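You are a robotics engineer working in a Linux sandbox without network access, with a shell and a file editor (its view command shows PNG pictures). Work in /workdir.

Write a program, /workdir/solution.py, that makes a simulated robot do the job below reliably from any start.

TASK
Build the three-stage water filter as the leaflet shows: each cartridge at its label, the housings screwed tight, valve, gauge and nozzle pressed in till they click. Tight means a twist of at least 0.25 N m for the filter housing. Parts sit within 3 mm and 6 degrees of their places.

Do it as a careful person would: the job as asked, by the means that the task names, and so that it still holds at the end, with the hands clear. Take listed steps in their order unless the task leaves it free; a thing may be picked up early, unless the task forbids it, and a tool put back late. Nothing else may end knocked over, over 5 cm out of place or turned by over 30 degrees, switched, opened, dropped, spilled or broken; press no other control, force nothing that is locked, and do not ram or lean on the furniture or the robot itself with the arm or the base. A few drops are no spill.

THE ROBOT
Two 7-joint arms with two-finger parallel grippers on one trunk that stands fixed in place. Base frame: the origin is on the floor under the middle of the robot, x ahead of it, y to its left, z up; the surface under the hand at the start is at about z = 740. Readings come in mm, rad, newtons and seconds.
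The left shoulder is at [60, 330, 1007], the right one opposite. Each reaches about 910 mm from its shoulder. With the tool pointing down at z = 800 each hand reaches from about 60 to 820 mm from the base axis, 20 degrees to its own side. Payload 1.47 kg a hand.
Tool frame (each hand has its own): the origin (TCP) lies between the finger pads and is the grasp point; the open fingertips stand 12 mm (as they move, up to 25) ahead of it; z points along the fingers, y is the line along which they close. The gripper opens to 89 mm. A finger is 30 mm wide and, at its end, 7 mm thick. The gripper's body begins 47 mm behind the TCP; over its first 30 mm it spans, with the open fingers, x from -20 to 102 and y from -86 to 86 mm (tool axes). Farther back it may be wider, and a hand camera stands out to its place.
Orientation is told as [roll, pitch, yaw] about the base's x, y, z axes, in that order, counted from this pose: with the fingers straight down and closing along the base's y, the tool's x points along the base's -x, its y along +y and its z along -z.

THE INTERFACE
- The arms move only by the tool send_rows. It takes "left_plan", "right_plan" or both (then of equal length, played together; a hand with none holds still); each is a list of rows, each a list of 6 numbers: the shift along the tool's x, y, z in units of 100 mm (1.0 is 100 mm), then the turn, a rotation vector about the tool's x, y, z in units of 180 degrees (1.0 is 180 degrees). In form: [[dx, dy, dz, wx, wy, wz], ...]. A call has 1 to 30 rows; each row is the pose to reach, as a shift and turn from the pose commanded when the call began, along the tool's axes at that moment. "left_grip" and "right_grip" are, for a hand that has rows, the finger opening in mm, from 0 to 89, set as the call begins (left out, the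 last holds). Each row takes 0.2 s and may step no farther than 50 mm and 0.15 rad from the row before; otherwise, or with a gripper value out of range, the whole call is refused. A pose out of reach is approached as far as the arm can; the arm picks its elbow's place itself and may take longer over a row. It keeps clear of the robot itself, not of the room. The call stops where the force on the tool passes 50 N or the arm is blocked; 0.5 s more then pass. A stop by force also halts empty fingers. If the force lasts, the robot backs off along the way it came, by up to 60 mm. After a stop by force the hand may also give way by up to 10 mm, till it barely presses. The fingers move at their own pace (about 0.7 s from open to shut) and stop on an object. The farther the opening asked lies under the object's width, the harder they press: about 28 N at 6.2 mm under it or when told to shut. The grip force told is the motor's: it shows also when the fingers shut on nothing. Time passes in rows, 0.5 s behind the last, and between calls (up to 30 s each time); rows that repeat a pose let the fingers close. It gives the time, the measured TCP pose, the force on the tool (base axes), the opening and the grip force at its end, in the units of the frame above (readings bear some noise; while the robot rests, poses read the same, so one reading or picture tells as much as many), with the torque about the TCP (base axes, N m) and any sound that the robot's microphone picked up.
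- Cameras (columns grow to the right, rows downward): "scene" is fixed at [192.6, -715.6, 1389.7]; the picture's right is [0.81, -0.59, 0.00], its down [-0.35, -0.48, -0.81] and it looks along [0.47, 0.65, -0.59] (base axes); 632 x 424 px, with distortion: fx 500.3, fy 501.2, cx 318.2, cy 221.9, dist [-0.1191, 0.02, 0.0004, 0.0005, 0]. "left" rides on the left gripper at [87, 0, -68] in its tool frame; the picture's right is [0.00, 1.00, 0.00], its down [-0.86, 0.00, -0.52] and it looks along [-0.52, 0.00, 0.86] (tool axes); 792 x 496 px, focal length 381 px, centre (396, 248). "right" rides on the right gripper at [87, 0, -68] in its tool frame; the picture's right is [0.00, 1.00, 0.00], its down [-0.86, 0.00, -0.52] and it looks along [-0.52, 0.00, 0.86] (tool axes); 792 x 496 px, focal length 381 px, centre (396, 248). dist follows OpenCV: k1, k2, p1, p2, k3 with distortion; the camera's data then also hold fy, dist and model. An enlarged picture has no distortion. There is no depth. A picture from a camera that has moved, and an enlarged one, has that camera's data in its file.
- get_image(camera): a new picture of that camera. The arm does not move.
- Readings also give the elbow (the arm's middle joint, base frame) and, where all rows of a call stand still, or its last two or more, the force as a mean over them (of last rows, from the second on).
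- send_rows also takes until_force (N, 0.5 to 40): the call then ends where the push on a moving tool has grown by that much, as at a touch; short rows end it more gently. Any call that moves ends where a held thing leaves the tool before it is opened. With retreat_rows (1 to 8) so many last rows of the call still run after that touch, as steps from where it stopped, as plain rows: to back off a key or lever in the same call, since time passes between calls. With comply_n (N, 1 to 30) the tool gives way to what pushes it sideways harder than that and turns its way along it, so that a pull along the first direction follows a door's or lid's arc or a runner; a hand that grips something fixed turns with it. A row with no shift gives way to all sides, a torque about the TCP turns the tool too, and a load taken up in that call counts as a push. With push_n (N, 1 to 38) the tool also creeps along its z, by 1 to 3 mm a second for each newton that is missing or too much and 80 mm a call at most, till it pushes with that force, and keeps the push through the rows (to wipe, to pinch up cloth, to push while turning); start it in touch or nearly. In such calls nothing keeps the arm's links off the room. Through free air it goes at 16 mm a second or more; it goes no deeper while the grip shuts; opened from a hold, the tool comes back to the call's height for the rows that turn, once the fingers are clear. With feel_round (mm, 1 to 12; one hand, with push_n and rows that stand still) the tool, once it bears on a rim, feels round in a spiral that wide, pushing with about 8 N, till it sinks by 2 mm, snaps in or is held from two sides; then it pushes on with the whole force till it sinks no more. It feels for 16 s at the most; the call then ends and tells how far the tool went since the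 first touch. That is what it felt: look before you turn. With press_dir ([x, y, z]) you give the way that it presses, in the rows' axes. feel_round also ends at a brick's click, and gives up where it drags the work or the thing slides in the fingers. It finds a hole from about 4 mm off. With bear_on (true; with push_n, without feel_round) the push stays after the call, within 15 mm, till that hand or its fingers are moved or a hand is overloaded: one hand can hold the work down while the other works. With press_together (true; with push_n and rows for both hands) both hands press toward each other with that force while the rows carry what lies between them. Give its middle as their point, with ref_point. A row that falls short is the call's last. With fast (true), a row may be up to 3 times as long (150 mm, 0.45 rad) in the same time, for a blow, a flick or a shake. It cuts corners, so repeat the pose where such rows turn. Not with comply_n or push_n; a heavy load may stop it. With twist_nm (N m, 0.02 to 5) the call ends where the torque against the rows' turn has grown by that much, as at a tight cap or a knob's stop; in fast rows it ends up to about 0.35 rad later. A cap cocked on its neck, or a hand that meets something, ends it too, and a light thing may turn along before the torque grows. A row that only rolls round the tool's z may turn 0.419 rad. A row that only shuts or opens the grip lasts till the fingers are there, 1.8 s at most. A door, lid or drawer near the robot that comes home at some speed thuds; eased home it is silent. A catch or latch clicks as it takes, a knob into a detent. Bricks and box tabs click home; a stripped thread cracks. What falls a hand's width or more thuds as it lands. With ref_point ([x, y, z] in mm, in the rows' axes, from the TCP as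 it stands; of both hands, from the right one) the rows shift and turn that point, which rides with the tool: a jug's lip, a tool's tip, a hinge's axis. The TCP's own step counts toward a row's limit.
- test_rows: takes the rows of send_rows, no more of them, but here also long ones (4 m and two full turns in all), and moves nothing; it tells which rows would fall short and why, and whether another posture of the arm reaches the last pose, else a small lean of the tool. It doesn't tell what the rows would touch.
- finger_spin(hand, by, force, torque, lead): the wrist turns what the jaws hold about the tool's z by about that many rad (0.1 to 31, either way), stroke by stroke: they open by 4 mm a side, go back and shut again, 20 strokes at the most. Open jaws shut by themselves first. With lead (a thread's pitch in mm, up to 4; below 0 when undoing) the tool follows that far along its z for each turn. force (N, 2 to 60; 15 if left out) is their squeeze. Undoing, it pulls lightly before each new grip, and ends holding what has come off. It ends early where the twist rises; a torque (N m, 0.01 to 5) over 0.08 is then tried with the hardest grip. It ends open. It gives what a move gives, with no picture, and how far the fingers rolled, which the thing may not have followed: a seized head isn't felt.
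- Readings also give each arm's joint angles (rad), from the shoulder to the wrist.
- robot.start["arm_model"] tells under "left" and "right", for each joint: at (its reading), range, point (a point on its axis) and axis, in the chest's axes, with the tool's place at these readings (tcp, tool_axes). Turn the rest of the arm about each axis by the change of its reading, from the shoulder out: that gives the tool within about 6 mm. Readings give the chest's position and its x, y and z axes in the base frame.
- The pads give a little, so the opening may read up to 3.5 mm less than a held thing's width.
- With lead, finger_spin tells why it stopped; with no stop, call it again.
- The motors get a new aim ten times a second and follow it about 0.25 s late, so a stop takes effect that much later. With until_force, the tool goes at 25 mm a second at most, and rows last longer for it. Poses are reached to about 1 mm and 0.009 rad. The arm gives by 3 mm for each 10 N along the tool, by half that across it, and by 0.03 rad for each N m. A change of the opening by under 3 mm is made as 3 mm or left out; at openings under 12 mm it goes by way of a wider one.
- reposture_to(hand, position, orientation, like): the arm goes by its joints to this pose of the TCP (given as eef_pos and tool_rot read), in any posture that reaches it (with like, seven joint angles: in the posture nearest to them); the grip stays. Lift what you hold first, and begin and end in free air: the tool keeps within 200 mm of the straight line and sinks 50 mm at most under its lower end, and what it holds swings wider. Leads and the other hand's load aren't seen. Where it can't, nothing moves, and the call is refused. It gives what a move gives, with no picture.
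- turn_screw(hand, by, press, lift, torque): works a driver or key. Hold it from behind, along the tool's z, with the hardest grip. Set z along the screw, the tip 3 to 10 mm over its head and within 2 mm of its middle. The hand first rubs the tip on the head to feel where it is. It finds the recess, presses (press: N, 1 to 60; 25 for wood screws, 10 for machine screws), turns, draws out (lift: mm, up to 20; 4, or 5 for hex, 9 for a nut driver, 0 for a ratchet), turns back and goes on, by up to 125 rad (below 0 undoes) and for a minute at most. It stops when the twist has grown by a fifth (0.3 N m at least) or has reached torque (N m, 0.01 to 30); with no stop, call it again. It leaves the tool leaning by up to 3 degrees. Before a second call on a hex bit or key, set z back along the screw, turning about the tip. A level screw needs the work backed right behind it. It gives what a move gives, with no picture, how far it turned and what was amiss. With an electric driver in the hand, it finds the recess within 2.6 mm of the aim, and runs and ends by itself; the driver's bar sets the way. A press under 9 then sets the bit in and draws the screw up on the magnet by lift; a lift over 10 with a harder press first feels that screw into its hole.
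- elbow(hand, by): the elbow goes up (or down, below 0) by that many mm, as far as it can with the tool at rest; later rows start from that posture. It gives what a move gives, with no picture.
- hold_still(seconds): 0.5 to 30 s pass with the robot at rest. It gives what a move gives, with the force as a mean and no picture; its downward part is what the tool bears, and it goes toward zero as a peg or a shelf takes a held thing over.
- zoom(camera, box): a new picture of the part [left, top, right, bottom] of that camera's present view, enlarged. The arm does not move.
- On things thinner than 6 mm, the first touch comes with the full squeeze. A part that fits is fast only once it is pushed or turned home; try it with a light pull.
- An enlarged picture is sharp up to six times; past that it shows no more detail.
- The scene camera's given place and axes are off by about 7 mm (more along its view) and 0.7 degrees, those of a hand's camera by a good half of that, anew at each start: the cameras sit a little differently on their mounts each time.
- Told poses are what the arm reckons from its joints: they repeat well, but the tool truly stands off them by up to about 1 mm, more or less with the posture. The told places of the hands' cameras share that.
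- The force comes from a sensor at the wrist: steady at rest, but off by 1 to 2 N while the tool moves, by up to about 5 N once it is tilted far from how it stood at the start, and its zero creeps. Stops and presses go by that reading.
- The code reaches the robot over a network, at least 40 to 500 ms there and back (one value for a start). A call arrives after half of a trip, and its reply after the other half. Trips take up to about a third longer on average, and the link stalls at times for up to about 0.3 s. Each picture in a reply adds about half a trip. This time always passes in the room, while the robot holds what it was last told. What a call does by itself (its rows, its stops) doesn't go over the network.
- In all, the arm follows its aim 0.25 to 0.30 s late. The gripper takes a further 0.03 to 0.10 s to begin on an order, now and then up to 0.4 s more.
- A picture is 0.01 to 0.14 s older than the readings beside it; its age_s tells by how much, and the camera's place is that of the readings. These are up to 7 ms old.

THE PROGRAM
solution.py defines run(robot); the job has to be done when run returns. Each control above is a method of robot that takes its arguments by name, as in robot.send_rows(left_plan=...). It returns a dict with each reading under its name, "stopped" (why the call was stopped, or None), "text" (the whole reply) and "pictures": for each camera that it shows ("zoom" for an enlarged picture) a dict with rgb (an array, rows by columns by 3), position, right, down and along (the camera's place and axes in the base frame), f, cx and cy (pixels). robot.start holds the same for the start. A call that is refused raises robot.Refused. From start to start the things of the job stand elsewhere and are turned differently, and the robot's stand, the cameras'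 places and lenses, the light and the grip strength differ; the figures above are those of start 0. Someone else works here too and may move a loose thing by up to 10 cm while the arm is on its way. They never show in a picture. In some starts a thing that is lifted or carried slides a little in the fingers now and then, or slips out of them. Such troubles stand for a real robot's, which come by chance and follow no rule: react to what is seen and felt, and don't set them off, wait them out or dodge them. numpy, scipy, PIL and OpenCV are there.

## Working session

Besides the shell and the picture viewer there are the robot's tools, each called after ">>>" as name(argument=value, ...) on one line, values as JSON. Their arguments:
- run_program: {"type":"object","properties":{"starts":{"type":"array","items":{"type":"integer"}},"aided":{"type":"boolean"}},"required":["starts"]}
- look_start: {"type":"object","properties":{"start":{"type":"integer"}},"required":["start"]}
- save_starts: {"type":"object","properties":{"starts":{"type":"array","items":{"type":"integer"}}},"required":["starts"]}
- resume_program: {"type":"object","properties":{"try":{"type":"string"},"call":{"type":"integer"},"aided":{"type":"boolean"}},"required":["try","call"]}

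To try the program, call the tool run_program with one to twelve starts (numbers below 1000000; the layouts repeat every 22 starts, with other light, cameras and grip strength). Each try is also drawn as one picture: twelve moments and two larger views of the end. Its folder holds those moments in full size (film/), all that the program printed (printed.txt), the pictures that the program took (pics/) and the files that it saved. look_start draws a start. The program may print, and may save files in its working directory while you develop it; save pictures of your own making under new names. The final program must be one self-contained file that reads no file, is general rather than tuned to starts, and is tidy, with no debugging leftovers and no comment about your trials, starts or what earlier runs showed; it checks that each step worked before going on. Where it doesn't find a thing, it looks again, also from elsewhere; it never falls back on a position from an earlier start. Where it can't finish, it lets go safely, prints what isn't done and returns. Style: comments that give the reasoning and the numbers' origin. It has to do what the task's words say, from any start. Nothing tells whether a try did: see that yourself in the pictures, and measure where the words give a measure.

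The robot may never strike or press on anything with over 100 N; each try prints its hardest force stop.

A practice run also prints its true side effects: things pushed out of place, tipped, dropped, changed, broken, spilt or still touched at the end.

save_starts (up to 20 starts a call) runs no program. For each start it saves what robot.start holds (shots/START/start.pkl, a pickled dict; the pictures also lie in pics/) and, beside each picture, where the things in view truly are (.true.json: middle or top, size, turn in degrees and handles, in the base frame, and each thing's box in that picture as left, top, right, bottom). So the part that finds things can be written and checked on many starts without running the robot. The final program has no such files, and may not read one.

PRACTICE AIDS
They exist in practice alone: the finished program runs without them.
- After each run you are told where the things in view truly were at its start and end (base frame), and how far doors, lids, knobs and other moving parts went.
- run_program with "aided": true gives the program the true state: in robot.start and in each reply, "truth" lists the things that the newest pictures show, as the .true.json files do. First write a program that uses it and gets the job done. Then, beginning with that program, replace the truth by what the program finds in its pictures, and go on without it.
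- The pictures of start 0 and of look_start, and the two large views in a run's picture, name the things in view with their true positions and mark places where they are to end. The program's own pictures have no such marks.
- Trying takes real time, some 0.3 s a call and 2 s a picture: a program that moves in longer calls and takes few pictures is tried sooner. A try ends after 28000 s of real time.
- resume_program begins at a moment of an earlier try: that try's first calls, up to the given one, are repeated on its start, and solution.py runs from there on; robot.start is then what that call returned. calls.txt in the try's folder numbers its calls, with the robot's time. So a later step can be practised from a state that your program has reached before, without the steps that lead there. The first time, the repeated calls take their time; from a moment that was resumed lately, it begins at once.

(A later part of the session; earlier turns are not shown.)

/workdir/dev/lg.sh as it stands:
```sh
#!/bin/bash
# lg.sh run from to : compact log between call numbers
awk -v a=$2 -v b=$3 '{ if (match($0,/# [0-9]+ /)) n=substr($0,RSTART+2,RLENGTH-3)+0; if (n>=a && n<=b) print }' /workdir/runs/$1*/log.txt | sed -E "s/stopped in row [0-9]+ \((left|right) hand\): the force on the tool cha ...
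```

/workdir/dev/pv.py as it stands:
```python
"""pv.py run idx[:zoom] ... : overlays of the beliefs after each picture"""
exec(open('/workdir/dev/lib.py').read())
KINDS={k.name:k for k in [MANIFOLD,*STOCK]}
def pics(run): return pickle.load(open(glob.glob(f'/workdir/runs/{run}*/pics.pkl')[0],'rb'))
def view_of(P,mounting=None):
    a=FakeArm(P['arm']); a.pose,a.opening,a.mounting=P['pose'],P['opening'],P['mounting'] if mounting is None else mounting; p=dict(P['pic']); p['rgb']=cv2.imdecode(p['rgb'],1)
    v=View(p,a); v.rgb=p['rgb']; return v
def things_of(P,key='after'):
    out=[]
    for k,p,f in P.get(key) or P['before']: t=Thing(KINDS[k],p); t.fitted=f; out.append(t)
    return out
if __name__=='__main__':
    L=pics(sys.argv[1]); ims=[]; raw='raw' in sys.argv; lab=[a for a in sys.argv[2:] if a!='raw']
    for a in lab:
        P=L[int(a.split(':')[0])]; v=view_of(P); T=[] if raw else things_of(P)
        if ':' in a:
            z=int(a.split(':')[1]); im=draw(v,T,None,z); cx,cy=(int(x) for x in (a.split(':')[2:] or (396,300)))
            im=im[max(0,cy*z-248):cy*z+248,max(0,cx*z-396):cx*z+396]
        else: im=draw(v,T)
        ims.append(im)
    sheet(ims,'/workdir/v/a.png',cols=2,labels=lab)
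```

```bash
cd /workdir; cat v/t10.txt | sed -E 's/ct[LR][^ ]* //g'
```

```text
1: srL8/8(2.7) srR0/0(0.9) srR0/0(0.8) [ ivL15/15(1.1)w19> onR30/30(0.9)w77> 37s] scL0/0(0.0) ccL30/30(0.2) rcL15/15(0.1) fhL30/60(0.5) fhR60/30(0.8) fhL30/60(0.7) ivR50/40(0.4)w26 pgL30/30(1.1)w38 onR60/30(0.3)w19 64s
6: srR0/0(0.8) srR0/0(0.8) srR0/0(0.8) [ ivR30/30(0.9)w64> 19s] scL15/15(0.1) ccL15/15(0.1) rcR0/0(0.0) fhL60/30(0.5) fhL30/60(0.6) fhL60/30(0.5) ivR60/30(0.5)w26 pgR15/15(0.7)w38 onR30/60(2.4)w19 43s
7: srR0/0(0.8) srR0/0(0.8) srR0/0(0.8) [ ivR30/30(1.0)w64> pgR0/0(0.7)w40> 35s] scR0/0(0.0) ccL30/30(0.2) rcR0/0(0.0) fhL40/50(0.4) fhL40/50(0.7) fhL0/90(2.1) ivL60/30(0.4)w26 pgL60/30(0.4)w38 onR40/50(0.4)w19 61s
8: srR0/0(0.8) srR8/8(2.0) srR24/24(4.7)> srR0/0(0.2) [ ivL30/30(0.6)w23> 21s] scR15/15(0.1) ccR0/0(0.0) rcR30/30(0.2) fhR30/60(0.9) fhR0/0(1.1)> fhR50/40(0.4) !!filter housing:nomove ivR30/60(0.6)w23 pgR0/0(0.0)w38 onL30/60(0.5)w19 149s
9: srR0/0(0.8) srR0/0(0.8) srR0/0(1.1) [ 5s] scL0/0(0.0) ccL15/15(0.1) rcL30/30(0.2) fhL30/60(0.5) fhL40/50(0.9) fhL12/90(2.7) ivR40/50(0.5)w26 pgR40/40(0.3)w38> pgL0/0(0.0)w38 onR50/40(0.4)w19 29s
10: srR0/0(0.8) srR0/0(0.8) srR0/0(1.2) [ onR15/15(1.1)w33> 161s] scL0/0(0.0) ccL15/15(0.1) rcR0/0(0.0) fhL60/30(0.5) fhL51/40(1.2) fhL0/90(1.8) !!inlet valve:nomove pgR40/40(0.5)w38> pgL0/0(0.0)w38 onL40/50(0.5)w19 257s
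11: srR0/0(0.8) srR0/0(0.8) srR0/0(1.4) [ onR45/45(1.6)w20> 21s] scL0/0(0.1) ccL15/15(0.1) rcR15/15(0.1) fhL15/15(0.1) fhL50/40(0.5) fhL0/90(1.8) ivR30/60(0.5)w26 pgR30/30(0.8)w38 onR60/30(0.5)w19 46s
12: srR16/16(2.9) srR0/0(0.8) srR0/0(0.8) [ ivL15/15(0.8)w64> pgR15/15(0.1)w38> 24s] scL0/0(0.0) ccL15/15(0.1) rcL15/15(0.1) fhL40/50(0.5) fhL30/60(0.6) fhL12/12(2.3)> fhL40/50(0.5) ivR50/40(0.4)w26 pgL0/0(0.0)w38 onR40/40(0.8)w38 58s
13: srR16/16(2.9) srR0/0(0.9) srR0/0(0.8) [ ivL15/15(0.9)w64> pgR15/15(0.1)w38> onL60/60(3.0)w12> 38s] scL0/0(0.0) ccL15/15(0.1) rcL15/15(0.1) fhL50/40(1.0) fhL50/40(0.5) fhL32/60(1.5) ivL50/40(0.4)w26 pgL0/0(0.0)w38 onL60/30(0.5)w19 62s
14: srR0/0(1.8) srR0/0(0.8) srR0/0(1.0) [ ivL15/15(0.3)w26> pgR15/15(0.1)w38> onR45/45(1.4)w18> 34s] scL0/0(0.0) ccL0/0(0.0) rcR0/0(0.0) fhL30/60(0.4) fhL50/40(1.1) fhL51/40(1.3) ivL50/40(0.4)w26 pgL0/0(0.0)w38 onL40/50(0.6)w19 58s
15: srR0/0(0.8) srR0/0(0.8) srR0/0(2.0) [ ivR15/15(1.2)w11> pgR0/0(0.8)w37> onR0/0(0.8)w19> 50s] scL0/0(0.0) ccL15/15(0.1) rcR15/15(0.1) fhL30/60(0.6) fhL41/50(1.2) fhL61/30(1.2) ivR50/40(0.4)w26 pgL60/30(0.4)w38 onR50/40(0.4)w19 78s
17: srR0/0(0.8) srR0/0(0.8) srR0/0(1.4) [ ivR60/60(2.2)w27> pgR0/0(0.2)w38> 24s] scL0/0(0.0) ccL15/15(0.1) rcR0/0(0.0) fhL15/15(0.1) fhL50/40(0.4) fhL15/75(1.4) ivL50/40(0.4)w26 pgL0/0(0.0)w38 onR50/40(1.0)w19 47s
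18: srR16/16(2.9) srR0/0(0.8) srR0/0(0.8) [ ivR15/15(0.9)w64> pgR50/50(0.9)w38> 27s] scL0/0(0.0) ccL15/15(0.1) rcR0/0(0.0) fhL30/60(0.5) fhL50/40(0.6) fhL40/50(0.6) ivR50/40(0.4)w26 pgL0/0(0.0)w38 onR15/15(0.5)w38 51s
19: srR0/0(0.8) srR0/0(0.8) srR0/0(1.6) [ ivL30/30(0.4)w26> onR15/15(0.8)w79> 34s] scL15/15(0.1) ccL15/15(0.1) rcR0/0(0.0) fhL30/60(0.4) fhL50/40(0.7) fhL30/60(1.0) ivL30/60(0.4)w26 pgR30/30(0.2)w38> pgL0/0(0.0)w38 onL60/30(0.4)w19 62s
20: srL0/0(1.6) srR0/0(0.9) srR0/0(0.8) [ 218s] scL15/15(0.1) ccL15/15(0.1) rcL15/15(0.1) fhL30/60(0.5) fhL50/40(0.6) fhL15/75(1.7) ivL0/90(2.3)w26 pgL40/40(0.9)w38 !!outlet nozzle:nomove 346s
21: srR0/0(0.8) srR0/0(0.8) srR0/0(0.8) [ ivL15/15(0.8)w64> onR0/0(1.3)w12> 30s] scL0/0(0.0) ccL15/15(0.1) rcR15/15(0.1) fhR60/30(0.5) fhL50/40(0.5) fhL30/60(0.5) ivL30/60(0.4)w26 pgR40/40(0.4)w38> pgL0/0(0.0)w38 onR40/50(0.4)w19 52s
16: srR0/0(0.8) srR0/0(0.8) srR0/0(1.7) [ ivL30/30(0.9)w27> onR0/0(0.9)w83> 35s] scL0/0(0.0) ccL15/15(0.1) rcR0/0(0.0) fhL50/40(0.3) fhL60/30(0.6) fhL41/50(1.4) ivR50/40(0.4)w26 pgR15/15(1.8)w38 onL60/30(0.4)w19 59s
4: srR0/0(0.8) srR0/0(0.8) srR0/0(0.8) [ pgR15/15(0.1)w38> 143s] scL0/0(0.0) ccL15/15(0.1) rcL30/30(0.2) fhL30/60(1.1) fhL40/50(1.5) fhL15/75(1.7) ivL30/60(1.4)w26 pgL0/0(0.0)w38 !!outlet nozzle:nomove 262s
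```

```bash
cd /workdir && dev/lg.sh 040_start1 50 470 'repo|send [0-9]+ \[[^h]*$|picture|> (insp|come|set_f|meas|mouth)|gone.*False moved [12]\.' | cut -c1-200 | awk 'NR<=175'
```

```text
gone? leaflet False moved 19.7 
> take_stock
< take_stock missing ['sediment cartridge', 'inlet valve', 'pressure gauge']
> take_stock
< take_stock missing ['inlet valve', 'pressure gauge']
> take_stock
 gone? leaflet True moved 0.0 
< take_stock missing []
== 0 seal ring call 186 t 352 cpu 118
> take seal ring
 # 187 376s L send 1 {g: 20.0} [738.3 196.3 991.1] F [-0.4 0. -0.8] w 19.5 
 < come_to left lean 8/8 cost 2.7 w 6 o 20 back 0/0 err [0.7 0.5 0. ] tilt 0/0 yaw -0/-88.0
 > cock seal ring
 # 191 381s L send 1 {g: 66.0} [ 525. -196.1 860.8] F [-0.3 0. -0.1] w 65.9 
 # 193 389s L send 30 {u: 5} [ 527.2 -219.8 786. ] F [-0.2 -0.2 0.2] w 65.9 
 # 194 391s L send 5 {u: 5} [ 527. -219.9 773.4] F [-0.3 -0.1 0.1] w 65.9 
 < cock off [-0.2 -2.7 -0.1] err [ 1. 0.1 -0.1] tilt 4/4 yaw 0/-89.0
 # 199 398s L send 1 {g: 20.0} [ 527. -232.6 852.9] F [-0.2 0. 0.1] w 20.3 
 < come_to left lean 16/16 cost 3.0 w 6 o 20 back 0/0 err [ 1.2 0. -0.1] tilt 4/4 yaw 0/-89.0
 # 204 409s L send 28 {u: 5} [ 538.4 -206.6 792.1] F [-0.6 0.1 0. ] w 20.3 
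 # 205 411s L send 12 {u: 2} [ 538.5 -206.3 789.7] F [-0.5 -0.1 0.7] w 20.3 TOUCH
 # 206 413s L send 8 {u: 2} [ 538.5 -206.4 789.6] F [-0.5 0.1 0.8] w 20.3 TOUCH
 # 208 415s L send 1 {g: 0.0} [ 537.7 -205.9 789.8] F [-0.1 0.2 0.7] Tz 0.05 w 4.0 
Trying again, as the fingers did not close on the seal ring.
> recover
 # 209 416s L send 1 {g: 18.0} [ 537.6 -205.9 789.7] F [-0.6 0.1 0.1] w 17.9 
 > take_stock
 gone? seal holder False moved 3.3 err [2.1 1.1 0.5] tilt 0/0 yaw -177/-87.0
 < take_stock missing []
> take seal ring
 # 224 448s L send 1 {g: 20.0} [ 250.2 480.6 1129.9] F [-0.3 0.2 -0.1] w 20.8 
 < come_to left lean 8/8 cost 2.8 w 6 o 20 back 0/0 err [0.1 0.4 0. ] tilt 0/0 yaw 0/-100.0
 > cock seal ring
 # 229 455s L send 1 {g: 66.0} [ 520.3 -200.2 860.8] F [-0.3 0. 0.1] w 65.9 
 # 231 462s L send 30 {u: 5} [ 523.1 -226.6 786. ] F [-0.2 0.1 -0.2] w 65.9 
 # 232 464s L send 5 {u: 5} [ 522.8 -226.4 773.2] F [-0.4 0. 0.1] w 65.9 
 < cock off [ 0.3 -2.4 -0. ] err [-0.1 0.3 -0. ] tilt 4/4 yaw 0/-101.0
 # 237 472s L send 1 {g: 20.0} [ 523.8 -239.3 853.1] F [-0.3 0. -0.2] w 19.5 
 < come_to left lean 16/16 cost 3.0 w 6 o 20 back 0/0 err [ 0.3 0.4 -0. ] tilt 4/4 yaw 0/-101.0
 > cock seal ring
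 # 241 477s L send 1 {g: 66.0} [ 532.9 -212.9 861.9] F [-0.6 0. -0.1] w 65.6 
 # 243 485s L send 30 {u: 5} [ 523.8 -232.4 787.2] F [-0.7 -0.1 0.2] w 65.6 
 # 244 486s L send 5 {u: 5} [ 523.8 -232.5 774.6] F [-0.7 0. 0.1] w 65.6 
 < cock off [-2.6 -5.2 -0.5] err [ 0.3 0.2 -0.5] tilt 7/8 yaw -0/-101.0
 # 249 494s L send 1 {g: 20.0} [ 517.2 -245.1 854.8] F [-0.7 0.1 0. ] w 20.3 
 < come_to left lean 16/16 cost 2.7 w 6 o 20 back 0/0 err [ 0.4 0. -0.5] tilt 7/8 yaw -1/-101.0
 # 253 502s L send 28 {u: 5} [ 531.1 -218.2 793. ] F [-0.7 -0.1 -0.1] w 20.3 
 # 254 505s L send 12 {u: 2} [ 530.9 -218.8 789.8] F [-0.6 0.2 0.8] w 20.3 TOUCH
 # 255 507s L send 7 {u: 2} [ 530.9 -218.8 789.8] F [-0.6 0.2 0.8] w 20.3 TOUCH
 # 257 509s L send 1 {g: 0.0} [ 531. -219. 789.9] F [-0.5 -0.3 0.3] Tz 0.05 w 4.5 
 # 258 512s L send 10 {u: 14} [ 530.8 -218.7 820. ] F [-0.7 0.1 -0.2] w 4.5 
> insert seal ring
 < measure_load [640.7 158. 816.5] share 0.84 err [ 0.7 0.7 -0.5] tilt 8/8 yaw 14/-86.0
 < mouth [ 0.3 -0.6 44.5]
 < measure_load [641.5 158.6 797.3] share 0.83 err [0.4 0.4 0.2] tilt 8/7 yaw 14/-86.0
 < mouth [ 0.4 -0.8 44.8]
 # 266 525s L send 19 {u: 2} [648.9 181.5 812.3] F [-0.6 0. 0.7] w 4.5 TOUCH
 # 267 526s L send 4 {u: 2} [648.8 181.6 812.3] F [-0.4 -0.1 0.4] w 4.5 TOUCH
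 # 269 528s L send 1 {g: 20.0} [648.8 181.5 812.8] F [-1. 0. 1.2] w 20.0 
 > see_in_place seal ring seal ring
 < see_in_place merit 0.74 err [ 1. -0.1 0. ] tilt 0/0 yaw -90/-87.0
== 1 seal ring call 271 t 531 cpu 137
> take seal ring
 # 275 538s R send 1 {g: 20.0} [ 250.4 -479. 1129.6] F [ 0. 0.2 -0.2] w 19.5 
 < come_to right lean 0/0 cost 0.9 w 6 o 20 back 0/0 err [1.5 1.4 0. ] tilt 0/0 yaw 0/-86.0
 > cock seal ring
 # 280 545s R send 1 {g: 66.0} [ 609.5 -200.9 859.1] F [-0.1 0.3 -0.1] w 66.4 
 # 282 553s R send 30 {u: 5} [ 610.4 -224.9 783.3] F [-0.1 0.2 0. ] w 66.4 
 # 283 555s R send 5 {u: 5} [ 610.2 -225. 771.5] F [0. 0.1 0. ] w 66.4 
 < cock off [ 0.3 -5.2 -0.6] err [ 0.9 1.1 -0.6] tilt 7/8 yaw 0/-87.0
 # 288 562s R send 1 {g: 20.0} [ 610.8 -237.7 851.3] F [ 0.2 0.2 -0.1] w 19.5 
 < come_to right lean 0/0 cost 0.8 w 6 o 20 back 0/0 err [ 1.1 1.4 -0.6] tilt 7/8 yaw -1/-87.0
 # 292 571s R send 28 {u: 5} [ 610. -208.1 789.7] F [-0.1 0. 0.1] w 19.5 
 # 293 573s R send 12 {u: 2} [ 610.2 -208.2 786.3] F [-0.3 -0.1 0.6] w 19.5 TOUCH
 # 294 575s R send 6 {u: 2} [ 610.1 -208.2 786.3] F [-0.1 0.1 0.5] w 19.5 TOUCH
 # 296 577s R send 1 {g: 0.0} [ 610.2 -208.1 786.3] F [0.1 0.2 0.1] w 9.9 
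 # 297 579s R send 10 {u: 14} [ 610.1 -208.1 816.8] F [ 0.1 0. -0.2] w 9.9 
> insert seal ring
 < measure_load [640.4 70.3 817.5] share 0.78 err [ 0.6 0.5 -0.5] tilt 6/6 yaw 119/36.0
 < mouth [-0.3 -0.4 43.5]
 < measure_load [641.1 70.1 796.8] share 0.80 err [ 1.2 0.2 -1.2] tilt 6/6 yaw 119/36.0
 < mouth [-0.2 -0.2 43.7]
 # 305 592s R send 19 {u: 2} [620.1 58.2 809.1] F [-0.1 -0.2 0.4] w 9.9 TOUCH
 # 306 594s R send 5 {u: 2} [620.2 58.3 809.1] F [-0.2 -0.1 0.7] w 9.9 TOUCH
 # 308 596s R send 1 {g: 20.0} [620.3 58.4 809.2] F [ 0.2 -0.1 0.4] w 20.0 
 > see_in_place seal ring seal ring
 < see_in_place merit 0.53 err [0.9 1.9 0. ] tilt 0/0 yaw -90/39.0
== 2 seal ring call 310 t 598 cpu 140
> take seal ring
 # 311 600s R send 1 {g: 20.0} [620.3 58. 879.4] F [ 0.1 -0.2 0.1] w 20.0 
 < come_to right lean 0/0 cost 0.8 w 6 o 20 back 0/0 err [1. 1.9 0. ] tilt 0/0 yaw 0/-85.0
 > cock seal ring
 # 316 607s R send 1 {g: 66.0} [ 698.6 -194.2 859.3] F [-0.1 -0.1 -0.1] w 65.6 
 # 318 615s R send 30 {u: 5} [ 701.3 -217.3 784. ] F [-0.1 -0.1 -0.1] w 65.6 
 # 319 617s R send 5 {u: 5} [ 701.1 -217.4 771.7] F [0. 0. 0.] w 65.6 
 < cock off [-0.4 -3.7 -0.5] err [ 1. 1.2 -0.5] tilt 5/6 yaw 0/-88.0
 # 324 624s R send 1 {g: 20.0} [ 702.1 -229.8 851.4] F [ 0. 0.1 -0.2] w 19.5 
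 < come_to right lean 0/0 cost 0.8 w 6 o 20 back 0/0 err [ 1.2 1.3 -0.5] tilt 5/6 yaw -0/-88.0
 # 328 632s R send 28 {u: 5} [ 703.4 -200.2 789.4] F [-0.2 -0.2 -0.1] w 19.5 
 # 329 635s R send 12 {u: 2} [ 703.4 -199.9 786.5] F [-0.1 -0.2 0.4] w 19.5 TOUCH
 # 330 636s R send 8 {u: 2} [ 703.4 -199.9 786.4] F [-0.1 -0.1 0.5] w 19.5 TOUCH
 # 332 638s R send 1 {g: 0.0} [ 703.4 -199.9 786.4] F [-0.1 0.1 -0.1] w 9.1 
 # 333 641s R send 10 {u: 14} [ 703.6 -200.2 817. ] F [-0.1 0. -0.3] w 9.1 
> insert seal ring
 < measure_load [641.4 -17.4 817.7] share 0.76 err [ 1.5 0.7 -0.3] tilt 4/4 yaw 165/81.0
 < mouth [-0.2 0.3 44.1]
 < measure_load [640.4 -17. 797.5] share 0.79 err [ 1.5 0.1 -0.5] tilt 4/4 yaw 165/81.0
 < mouth [-0.1 -0.1 43.9]
 # 342 656s R send 19 {u: 2} [631.5 -39.4 809.2] F [-0.3 -0.1 0. ] w 9.1 TOUCH
 # 343 658s R send 5 {u: 2} [631.7 -39.3 809.2] F [ 0. -0.1 0.1] w 9.1 TOUCH
 # 345 660s R send 1 {g: 20.0} [631.8 -39.3 809.4] F [-0.2 -0.2 0.4] w 20.3 
 > see_in_place seal ring seal ring
 < see_in_place merit 0.49 err [0.9 1.9 0. ] tilt 0/0 yaw -90/81.0
== call 347 t 662 cpu 143
> prepare
 > take inlet valve
 # 351 686s L send 1 {g: 32.83} [ 250.1 480.6 1129.5] F [-0.3 0.2 0.2] w 32.8 
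 < come_to left lean 15/15 cost 1.2 w 19 o 33 back 0/0 err [1.3 0.5 0.4] tilt 90/90 yaw 155/155.0
 # 357 701s L send 28 {u: 5} [735.7 113.7 769.1] F [-0.5 0.1 -0.1] w 32.8 
 # 358 702s L send 1 {g: 0.0} [736. 113.9 769.2] F [0.8 0.2 0.1] w 19.5 
 # 359 705s L send 10 {u: 14} [735.4 113.1 799.1] F [-0.5 0.2 -0.6] w 19.5 
 > set_down
 # 364 718s L send 30 {u: 3} [461.4 -17.8 773.6] F [-0.7 0.1 0.1] w 19.5 
 # 365 720s L send 10 {u: 3} [461.5 -18. 769.3] F [-1. 0. 0.7] w 19.5 TOUCH
 # 366 722s L send 7 {u: 3} [461.4 -17.9 769.3] F [-1.4 0.1 0.6] w 19.5 TOUCH
 # 368 724s L send 1 {g: 34.5} [461.4 -17.9 769.2] F [-1. -0.1 0.2] w 33.9 
 > take outlet nozzle
 # 374 748s R send 1 {g: 89.0} [ 249.9 -479.5 1129.5] F [ 0. 0.2 -0.3] w 88.8 
 < come_to right lean 30/30 cost 0.9 w 77 o 89 back 0/0 err [2.1 0.9 0.4] tilt 90/90 yaw -157/-155.0
 # 380 762s R send 28 {u: 5} [ 841.7 -123.6 763.1] F [ 0. -0.1 -0.3] w 88.8 
 # 381 764s R send 1 {g: 0.0} [ 843. -123.6 769.5] F [-1.1 -0.7 5.7] w 18.4 
Trying again, as the fingers did not close on the outlet nozzle.
> recover
 # 382 765s R send 1 {g: 32.4} [ 842.8 -123.6 769.3] F [-0.2 -0.2 -0.4] w 32.3 
 # 385 772s R send 1 {g: 89.0} [700.5 -46.2 947.1] F [ 0.3 0.5 -0.6] Tz -0.11 w 88.8 
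 > take_stock
 gone? fitting block False moved 3.1 
 gone? filter housing True moved 0.0 err [0.6 1.5 0. ] tilt 90/90 yaw -17/-69.0
 gone? sediment cartridge True moved 0.0 err [0.4 1.7 0. ] tilt 0/0 yaw -0/-119.0
 gone? pressure gauge True moved 0.0 err [14.9 5.7 4. ] tilt 0/45 yaw -0/-21.0
 # 399 799s L send 1 {g: 89.0} [549.6 87.3 941.3] F [-1.3 0. -0.2] w 88.3 
 < take_stock missing ['sediment cartridge', 'filter housing']
 > take_stock
 < take_stock missing []
> prepare
== 3 core tube call 437 t 897 cpu 229
> take core tube
 # 438 909s R send 1 {g: 26.87} [ 440.4 -169.8 1096.9] F [ 0.1 0. -0.7] w 26.9 
 < come_to right lean 30/30 cost 0.2 w 13 o 27 back 0/0 err [1.9 1.3 0. ] tilt 0/0 yaw 3/-87.0
 # 443 920s R send 28 {u: 5} [ 577.9 -345.4 832.3] F [ 0. 0.5 -0.4] w 26.9 
 # 444 921s R send 1 {g: 0.0} [ 577.9 -345.5 832.4] F [ 0.1 0.4 -0.2] w 12.8 
 # 445 924s R send 10 {u: 14} [ 577.6 -345.3 862.6] F [ 0.1 0.6 -0.5] w 12.8 
> insert core tube
 < measure_load [641.8 159.8 822. ] share 0.67 err [1.3 0.9 9.9] tilt 2/0 yaw -120/150.0
 < mouth [-0.1 0.8 44. ]
 < measure_load [642.4 160. 794.7] share 0.71 err [ 1.2 0.9 10.7] tilt 0/2 yaw -120/150.0
 < mouth [-0.2 0.9 44.1]
 > lower
 # 455 937s R send 9 {u: 3.5} [637. 152.6 869.9] F [-0.7 -0.4 0.9] w 12.8 TOUCH
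 # 456 938s R send 14 {u: 3.5} [637.3 152.5 869.9] F [-0.1 -0.2 0.2] w 12.8 TOUCH
 # 457 944s R send 2 {'push_n': 5, 'feel_round': 4} [634.2 152.6 856. ] F [0.1 0.1 0.4] w 12.8 stopped in row 2 (right hand): it sank and bears again, or is held from two sides
 # 459 947s R send 13 {u: 3.5} [634.5 152.5 855.9] F [-0.2 0. 0.2] w 12.8 TOUCH
 # 460 949s R send 12 {u: 3.5} [634.6 152.5 855.9] F [-0.2 0. 0.1] w 12.8 TOUCH
 # 461 966s R send 2 {'push_n': 5, 'feel_round': 4} [635.9 155.3 855.9] F [-3.7 -2.7 5.8] w 12.8 ['the right tool went since the first touch: [1.2, 2.7, -0.3]']
 # 463 968s R send 13 {u: 3.5} [635.8 155.3 855.8] F [-0.5 -0.3 0.2] w 12.8 TOUCH
 # 464 970s R send 12 {u: 3.5} [636. 155.2 855.8] F [-0.6 0.1 -0.4] w 12.8 TOUCH
 # 465 987s R send 2 {'push_n': 5, 'feel_round': 4} [635.5 151.4 855.4] F [-2.9 1.5 5.9] w 12.8 ['the right tool went since the first touch: [-0.7, -3.7, -0.4]']
 # 467 990s R send 12 {u: 3.5} [635.2 151.5 855.5] F [-0.7 2.6 0. ] w 12.8 TOUCH
 # 468 991s R send 11 {u: 3.5} [634.7 151.5 855.3] F [-0.8 3.2 0.1] w 12.8 TOUCH
Trying again, as the core tube does not go into its place.
> recover
 > set_down
Trying again, as the core tube is held so that it can't be set down.
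> recover
 > set_down
```

```bash
cd /workdir && dev/lg.sh 040_start2 0 600 'repo|send [0-9]+ \[[^h]*$|picture|> (insp|come|set_f|meas|mouth|see|lower)|gone.*False moved [12]\.|\{g|u: (5|14)\}[^T]*$|< mouth' | cut -c1-180 | awk '/== call/{f=1} f' | head -150
```

```text
== call 188 t 370 cpu 63
> prepare
 > take inlet valve
 < come_to right lean 31/31 cost 1.7 w 10 o 24 back 0/0 err [ 0.5 -1.3 0.4] tilt 90/90 yaw -1/-1.0
 # 195 399s R send 28 {u: 5} [ 816.7 -137.6 772.1] F [-0.8 0.8 0. ] Tz -0.08 w 24.0 
 # 197 404s R send 10 {u: 14} [ 817.1 -138.3 802.4] F [-1. 0.4 -0.6] Tz -0.09 w 10.3 
 > set_down
 # 201 417s R send 30 {u: 3} [ 428.6 -149.5 776.3] F [0.1 0.1 0.1] w 9.9 
 # 202 419s R send 10 {u: 3} [ 428.4 -149.6 773. ] F [ 0.3 -0.1 0.2] w 9.9 TOUCH
 # 203 420s R send 8 {u: 3} [ 428.4 -149.7 773. ] F [ 0. -0.1 0.2] w 9.9 TOUCH
 gone? inlet valve False moved 6.7 err [ 1.4 -0.1 0.4] tilt 90/90 yaw 138/138.0
 > take pressure gauge
 gone? carbon cartridge True moved 0.0 err [ 0.2 -0.8 0. ] tilt 0/0 yaw -0/-9.0
Trying again, as the carbon cartridge seems not to be where it was.
> recover
 > take_stock
 < take_stock missing []
> prepare
 > take outlet nozzle
 < come_to right lean 30/30 cost 1.0 w 82 o 89 back 0/0 err [ 0.9 -0.2 0.4] tilt 90/90 yaw 163/162.0
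 > set_down
 # 242 538s R send 30 {u: 3} [361.5 -1.7 766. ] F [-0.3 0.7 -0.4] w 80.1 
 # 243 540s R send 10 {u: 3} [361.7 -1.6 762.1] F [-0.5 0.1 0.3] w 80.1 TOUCH
 # 244 542s R send 7 {u: 3} [361.6 -1.7 762.1] F [-0.5 0.4 0.2] w 80.1 TOUCH
== 3 core tube call 248 t 546 cpu 191
> take core tube
 < come_to right lean 15/15 cost 0.1 w 13 o 27 back 0/0 err [ 1.4 -0.3 0. ] tilt 0/0 yaw -6/-96.0
> insert core tube
 < measure_load [644. -42.9 812.9] share 0.67 err [-0.8 -0.8 0.9] tilt 2/0 yaw -165/105.0
 < measure_load [640.4 -43.1 792.3] share 0.63 err [-0.6 -0.1 0.3] tilt 0/2 yaw -165/105.0
 # 266 611s R send 9 {u: 3.5} [637.4 -42.7 864.7] F [0.9 0.1 0. ] w 12.8 
 # 267 614s R send 10 {u: 3.5} [637.3 -42.5 857.1] F [0.4 0. 0.5] w 12.8 TOUCH
 # 268 616s R send 4 {u: 3.5} [637.6 -42.5 857.1] F [-0.4 0.1 0.1] w 12.8 TOUCH
 < see_in_place merit 0.40 err [ 0.5 -0.4 0. ] tilt 0/0 yaw -90/105.0
== 4 core tube call 272 t 620 cpu 195
> take core tube
 < come_to right lean 15/15 cost 0.1 w 13 o 27 back 0/0 err [ 2.2 -1. 0. ] tilt 0/0 yaw -6/-96.0
> insert core tube
 < measure_load [ 638.1 -129. 812.3] share 0.54 err [ 0.3 -0.5 0.3] tilt 2/0 yaw -15/-105.0
 < measure_load [ 641.7 -130.3 792.5] share 0.57 err [ 0.4 -0.4 0.5] tilt 0/2 yaw -15/-105.0
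 # 287 653s R send 9 {u: 3.5} [ 642.8 -132.1 866.4] F [-1.5 1.2 0.1] w 12.8 
 # 288 656s R send 10 {u: 3.5} [ 642.9 -132.5 857.5] F [-0.5 0.7 -0.2] w 12.8 TOUCH
 # 289 658s R send 4 {u: 3.5} [ 642.9 -132.5 857.5] F [-0.4 0.4 -0.3] w 12.8 TOUCH
 < see_in_place merit 0.13 err [ 0.4 -0.4 0. ] tilt 0/0 yaw -90/-105.0
== 5 core tube call 293 t 662 cpu 198
> take core tube
 < come_to right lean 15/15 cost 0.1 w 13 o 27 back 0/0 err [-0.7 -0.2 0. ] tilt 0/0 yaw -6/-96.0
> insert core tube
 < measure_load [ 641.7 -218.4 812.8] share 0.55 err [ 0.1 -0.4 1.8] tilt 1/0 yaw 180/90.0
 < measure_load [ 643.5 -217. 795.3] share 0.51 err [1.4 0.8 5.3] tilt 1/1 yaw 180/90.0
 # 309 694s R send 9 {u: 3.5} [ 644.2 -216.8 864.7] F [ 0.1 -0.1 -0.5] w 12.8 
 # 310 696s R send 10 {u: 3.5} [ 644.4 -216.8 858.4] F [ 0.2 -0.1 0. ] w 12.8 TOUCH
 # 311 698s R send 5 {u: 3.5} [ 644.4 -216.8 858.4] F [0.2 0. 0.2] w 12.8 TOUCH
 < see_in_place merit 0.08 err [ 0.4 -0.4 0. ] tilt 0/0 yaw -90/90.0
== 6 sediment cartridge call 315 t 702 cpu 200
> take sediment cartridge
 < come_to left lean 15/15 cost 0.1 w 38 o 52 back 0/0 err [ 0.5 -0.3 0. ] tilt 0/0 yaw -0/23.0
> insert sediment cartridge
 < measure_load [641.4 -42.5 886. ] share 0.76 err [ 1.3 0.5 -0. ] tilt 0/0 yaw 135/158.0
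 < measure_load [641.1 -42.3 865.7] share 0.82 err [1. 0.7 0.7] tilt 0/0 yaw 135/158.0
 # 332 738s L send 9 {u: 3.5} [639.8 -40. 919.5] F [-0.3 0. -0.4] w 37.6 
 # 333 745s L send 30 {u: 3.5} [639.6 -40.1 883.6] F [ 0. -0.1 0. ] w 37.6 
 # 334 752s L send 30 {u: 3.5} [639.5 -40.7 851.6] F [-0.6 0.2 0.4] w 37.6 TOUCH
 # 335 754s L send 4 {u: 3.5} [639.7 -40.7 851.6] F [-0.2 0.4 0.5] w 37.6 TOUCH
 < see_in_place merit 0.62 err [0.5 0.6 0. ] tilt 0/0 yaw -90/158.0
== 7 carbon cartridge call 339 t 758 cpu 202
> take carbon cartridge
 < come_to right lean 30/30 cost 0.3 w 38 o 52 back 0/0 err [ 0.5 -0.8 0. ] tilt 0/0 yaw 0/-9.0
> insert carbon cartridge
 < measure_load [ 640.3 -131.3 886.1] share 0.66 err [ 0.4 -0.4 0.1] tilt 0/0 yaw 45/36.0
 < measure_load [ 641.3 -129.7 864. ] share 0.78 err [-0.4 2.5 -2.1] tilt 4/0 yaw 45/36.0
 < measure_load [ 641.8 -131.4 868.5] share 0.80 err [-0.4 2.8 -1.5] tilt 0/4 yaw 45/36.0
 # 359 798s R send 9 {u: 3.5} [ 645.6 -140.3 919.8] F [-0.7 0.7 -0.6] w 37.6 
 # 360 805s R send 30 {u: 3.5} [ 646.2 -139.8 883.6] F [-0.8 0.6 -0.5] w 37.6 
 # 361 812s R send 30 {u: 3.5} [ 646.8 -139.7 850.6] F [-0.5 0.5 0. ] w 37.6 TOUCH
 # 362 813s R send 3 {u: 3.5} [ 646.8 -139.7 850.6] F [-0.7 0.4 -0.1] w 37.6 TOUCH
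 < see_in_place merit 0.34 err [ 0.4 -0.4 0. ] tilt 0/0 yaw -90/36.0
== 8 resin cartridge call 366 t 818 cpu 204
> take resin cartridge
 < come_to right lean 0/0 cost 0.0 w 38 o 52 back 0/0 err [ 0.3 -0.5 0. ] tilt 0/0 yaw -0/-72.0
> insert resin cartridge
 < measure_load [ 641.9 -219.1 885.5] share 0.64 err [ 0.6 0.1 -0.5] tilt 1/0 yaw 30/-42.0
 < measure_load [ 641.2 -219.1 866.4] share 0.65 err [ 0.1 0.1 -0.6] tilt 0/0 yaw 30/-42.0
 # 382 848s R send 9 {u: 3.5} [ 639.6 -218.9 919.1] F [ 0. -0.1 -1. ] w 38.1 
 # 383 855s R send 30 {u: 3.5} [ 640. -218.8 883. ] F [ 0.1 -0.1 -0.7] w 38.1 
 # 384 862s R send 30 {u: 3.5} [ 640.1 -218.6 850.8] F [-0.3 -0.4 0.3] w 38.1 TOUCH
 # 385 864s R send 4 {u: 3.5} [ 640.1 -218.6 850.8] F [ 0. -0.3 -0.2] w 38.1 TOUCH
 < see_in_place merit 0.75 err [ 0.4 -0.4 0. ] tilt 0/0 yaw -90/-42.0
== 9 filter housing call 389 t 868 cpu 207
> take filter housing
 < come_to left lean 15/15 cost 0.1 w 51 o 65 back 0/0 err [ 1.2 -0.1 0. ] tilt 0/0 yaw 0/-59.0
> insert filter housing
 < measure_load [640.6 -42.8 886.6] share 0.65 err [0.1 1.4 0.6] tilt 1/0 yaw 120/61.0
 < measure_load [640.2 -42.1 866. ] share 0.65 err [0. 1.8 1. ] tilt 0/0 yaw 120/61.0
 # 407 909s L send 9 {u: 3.5} [639.1 -40.5 920.4] F [-0.3 0. -1.1] w 52.8 
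 # 408 916s L send 30 {u: 3.5} [639.1 -40.6 884.5] F [-0.3 0.3 -1. ] w 52.8 
 # 409 923s L send 30 {u: 3.5} [640. -40.9 851.7] F [-0.3 1. 0.2] w 52.4 TOUCH
 # 410 924s L send 6 {u: 3.5} [640. -40.9 851.7] F [0.4 0.4 0. ] w 52.4 TOUCH
 # 411 941s L send 2 {'push_n': 5, 'feel_round': 4} [640.1 -41. 851.7] F [-1.6 0.8 4.6] w 52.4 ['the left tool went since the first touch: [0.1, -0.1, 0.0]']
 # 413 944s L send 6 {u: 3.5} [640.1 -41. 851.7] F [0.8 0.5 0.5] w 52.4 TOUCH
 # 414 946s L send 5 {u: 3.5} [640. -41. 851.7] F [1.8 1.6 0.3] w 52.4 TOUCH
 # 415 963s L send 2 {'push_n': 5, 'feel_round': 4} [640.2 -41.4 851.7] F [10.1 0.6 1.5] w 52.4 ['the left tool went since the first touch: [0.1, -0.3, 0.0]']
 # 417 966s L send 6 {u: 3.5} [640.2 -41.3 851.7] F [1.3 0.6 0.3] w 52.4 TOUCH
 # 418 967s L send 5 {u: 3.5} [640.2 -41.3 851.6] F [0.8 0.5 0.2] w 52.4 TOUCH
 # 419 985s L send 2 {'push_n': 5, 'feel_round': 4} [640. -41.1 851.6] F [11.9 -5.3 0.5] w 52.4 ['the left tool went since the first touch: [-0.2, 0.2, 0.0]']
 # 421 987s L send 5 {u: 3.5} [640.1 -41.1 851.6] F [0.4 0. 0. ] w 52.4 TOUCH
 # 422 989s L send 5 {u: 3.5} [640.1 -41.1 851.6] F [-0.2 0.2 0.4] w 52.4 TOUCH
 < see_in_place merit 0.41 err [ 0.5 -0.4 0. ] tilt 0/0 yaw -90/63.0
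> tighten filter housing
 # 433 1076s R fing {'by': 22, 'force': 20, 'torque': 0.45, 'lead': 3} [639.9 -42.5 871.3] F [ 0.3 -0.2 -0.1] w 66.9 the twist at the wrist rose to the torque asked for ['fingers r
 # 439 1090s R send 25 {u: 3} [640.2 -42.4 891.6] F [ 0. -0.4 0.3] w 0.0 TOUCH
 # 440 1091s R send 6 {u: 3} [640.1 -42.4 891.6] F [ 0.2 -0.3 0.5] w 0.0 TOUCH
 < set_fingers_on 33.3
== 10 filter housing call 441 t 1092 cpu 213
> take filter housing
 < come_to right lean 60/30 cost 0.5 w 51 o 65 back 0/0 err [ 1. -0.2 0. ] tilt 90/90 yaw -107/-159.0
 # 448 1114s R send 28 {u: 5} [421.9 213.6 771. ] F [-1. 1.7 0. ] Tz -0.16 w 65.1 
 # 450 1119s R send 10 {u: 14} [421.7 213.2 800.7] F [-0.9 1.7 -0.5] Tz -0.16 w 53.7 
> insert filter housing
 < measure_load [ 640.8 -130.9 887.1] share 0.50 err [ 1. -1.2 0.1] tilt 0/1 yaw 120/-60.0
 < measure_load [ 642. -131.2 865.8] share 0.54 err [ 2. -1.9 0.8] tilt 0/1 yaw 120/-60.0
 # 458 1132s R send 9 {u: 3.5} [ 641.8 -133.1 919.1] F [-0.2 0.4 -1. ] w 53.7 
 # 459 1139s R send 30 {u: 3.5} [ 642. -132.8 883. ] F [-0.1 0.7 -0.9] w 53.7 
 # 460 1146s R send 30 {u: 3.5} [ 642. -133.9 849.2] F [-0.6 0.2 -0.2] w 53.7 TOUCH
 # 461 1147s R send 5 {u: 3.5} [ 642. -133.9 849.2] F [-0.4 0.2 -0.1] w 53.7 TOUCH
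 < see_in_place merit 0.35 err [ 0.4 -0.4 0. ] tilt 0/0 yaw -90/-60.0
> tighten filter housing
 # 469 1227s R fing {'by': 22, 'force': 20, 'torque': 0.45, 'lead': 3} [ 639.1 -130.4 873.5] F [ 0.3 -0.2 -0.1] w 66.4 the twist at the wrist rose to the torque asked for ['fingers
 # 474 1238s R send 25 {u: 3} [ 640.6 -130.1 891.6] F [ 0.1 -0.3 0.1] w 0.0 TOUCH
 # 475 1240s R send 6 {u: 3} [ 640.6 -130.1 891.6] F [ 0.2 -0.2 0.2] w 0.0 TOUCH
 < set_fingers_on 33.3
== 11 filter housing call 476 t 1241 cpu 220
> take filter housing
 < come_to left lean 15/75 cost 1.1 w 51 o 65 back 0/45 err [ 1. -0.5 0. ] tilt 90/90 yaw 61/10.0
> insert filter housing
 < measure_load [ 640.1 -218.6 885.4] share 0.68 err [ 0. 0.3 -0.6] tilt 0/0 yaw 0/179.0
 < measure_load [ 640.3 -217.8 865. ] share 0.78 err [-0.7 0.9 0. ] tilt 0/0 yaw 0/179.0
 # 496 1281s L send 9 {u: 3.5} [ 633.7 -218.6 918. ] F [ 0.5 0. -0.5] w 53.2 
 # 497 1288s L send 30 {u: 3.5} [ 633.4 -219. 881.7] F [ 0.4 -0.1 -1.1] w 53.2 
 # 498 1295s L send 30 {u: 3.5} [ 632.8 -217.8 846.3] F [ 0.2 -0.1 -0.4] Tz 0.08 w 53.2 TOUCH
 # 499 1296s L send 4 {u: 3.5} [ 632.8 -217.8 846.3] F [ 0.3 0.2 -0.3] w 53.2 TOUCH
 < see_in_place merit 0.17 err [ 0.4 -0.4 0. ] tilt 0/0 yaw -90/179.0
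> tighten filter housing
 # 512 1387s R fing {'by': 22, 'force': 20, 'torque': 0.45, 'lead': 3} [ 639.6 -218. 872.1] F [ 0.1 -0.1 -0.2] w 67.1 the twist at the wrist rose to the torque asked for ['fingers 
 # 518 1400s R send 25 {u: 3} [ 640.3 -218.2 891.6] F [0. 0.1 0.3] w 0.0 TOUCH
 # 519 1401s R send 6 {u: 3} [ 640.3 -218.2 891.6] F [0. 0. 0.4] w 0.0 TOUCH
 < set_fingers_on 33.3
== 12 inlet valve call 520 t 1402 cpu 224
> take inlet valve
 < come_to left lean 60/30 cost 0.5 w 26 o 40 back 0/0 err [ 1.1 -0.3 0.4] tilt 90/90 yaw 138/138.0
```

```bash
cd /workdir && grep -n "picture" runs/040_start1/log.txt | tail -6; python3 dev/pv.py 040_start1 111:2:396:250 112:2:396:250 113:2:396:250 110
```

```text
552:  # 432 picture 108 right pictures_from
554:  # 434 picture 109 right pictures_from
557:  # 437 picture 110 right pictures_from
569:    # 441 picture 111 right come_to
580:  # 450 picture 112 right insert
586:  # 452 picture 113 right insert
```

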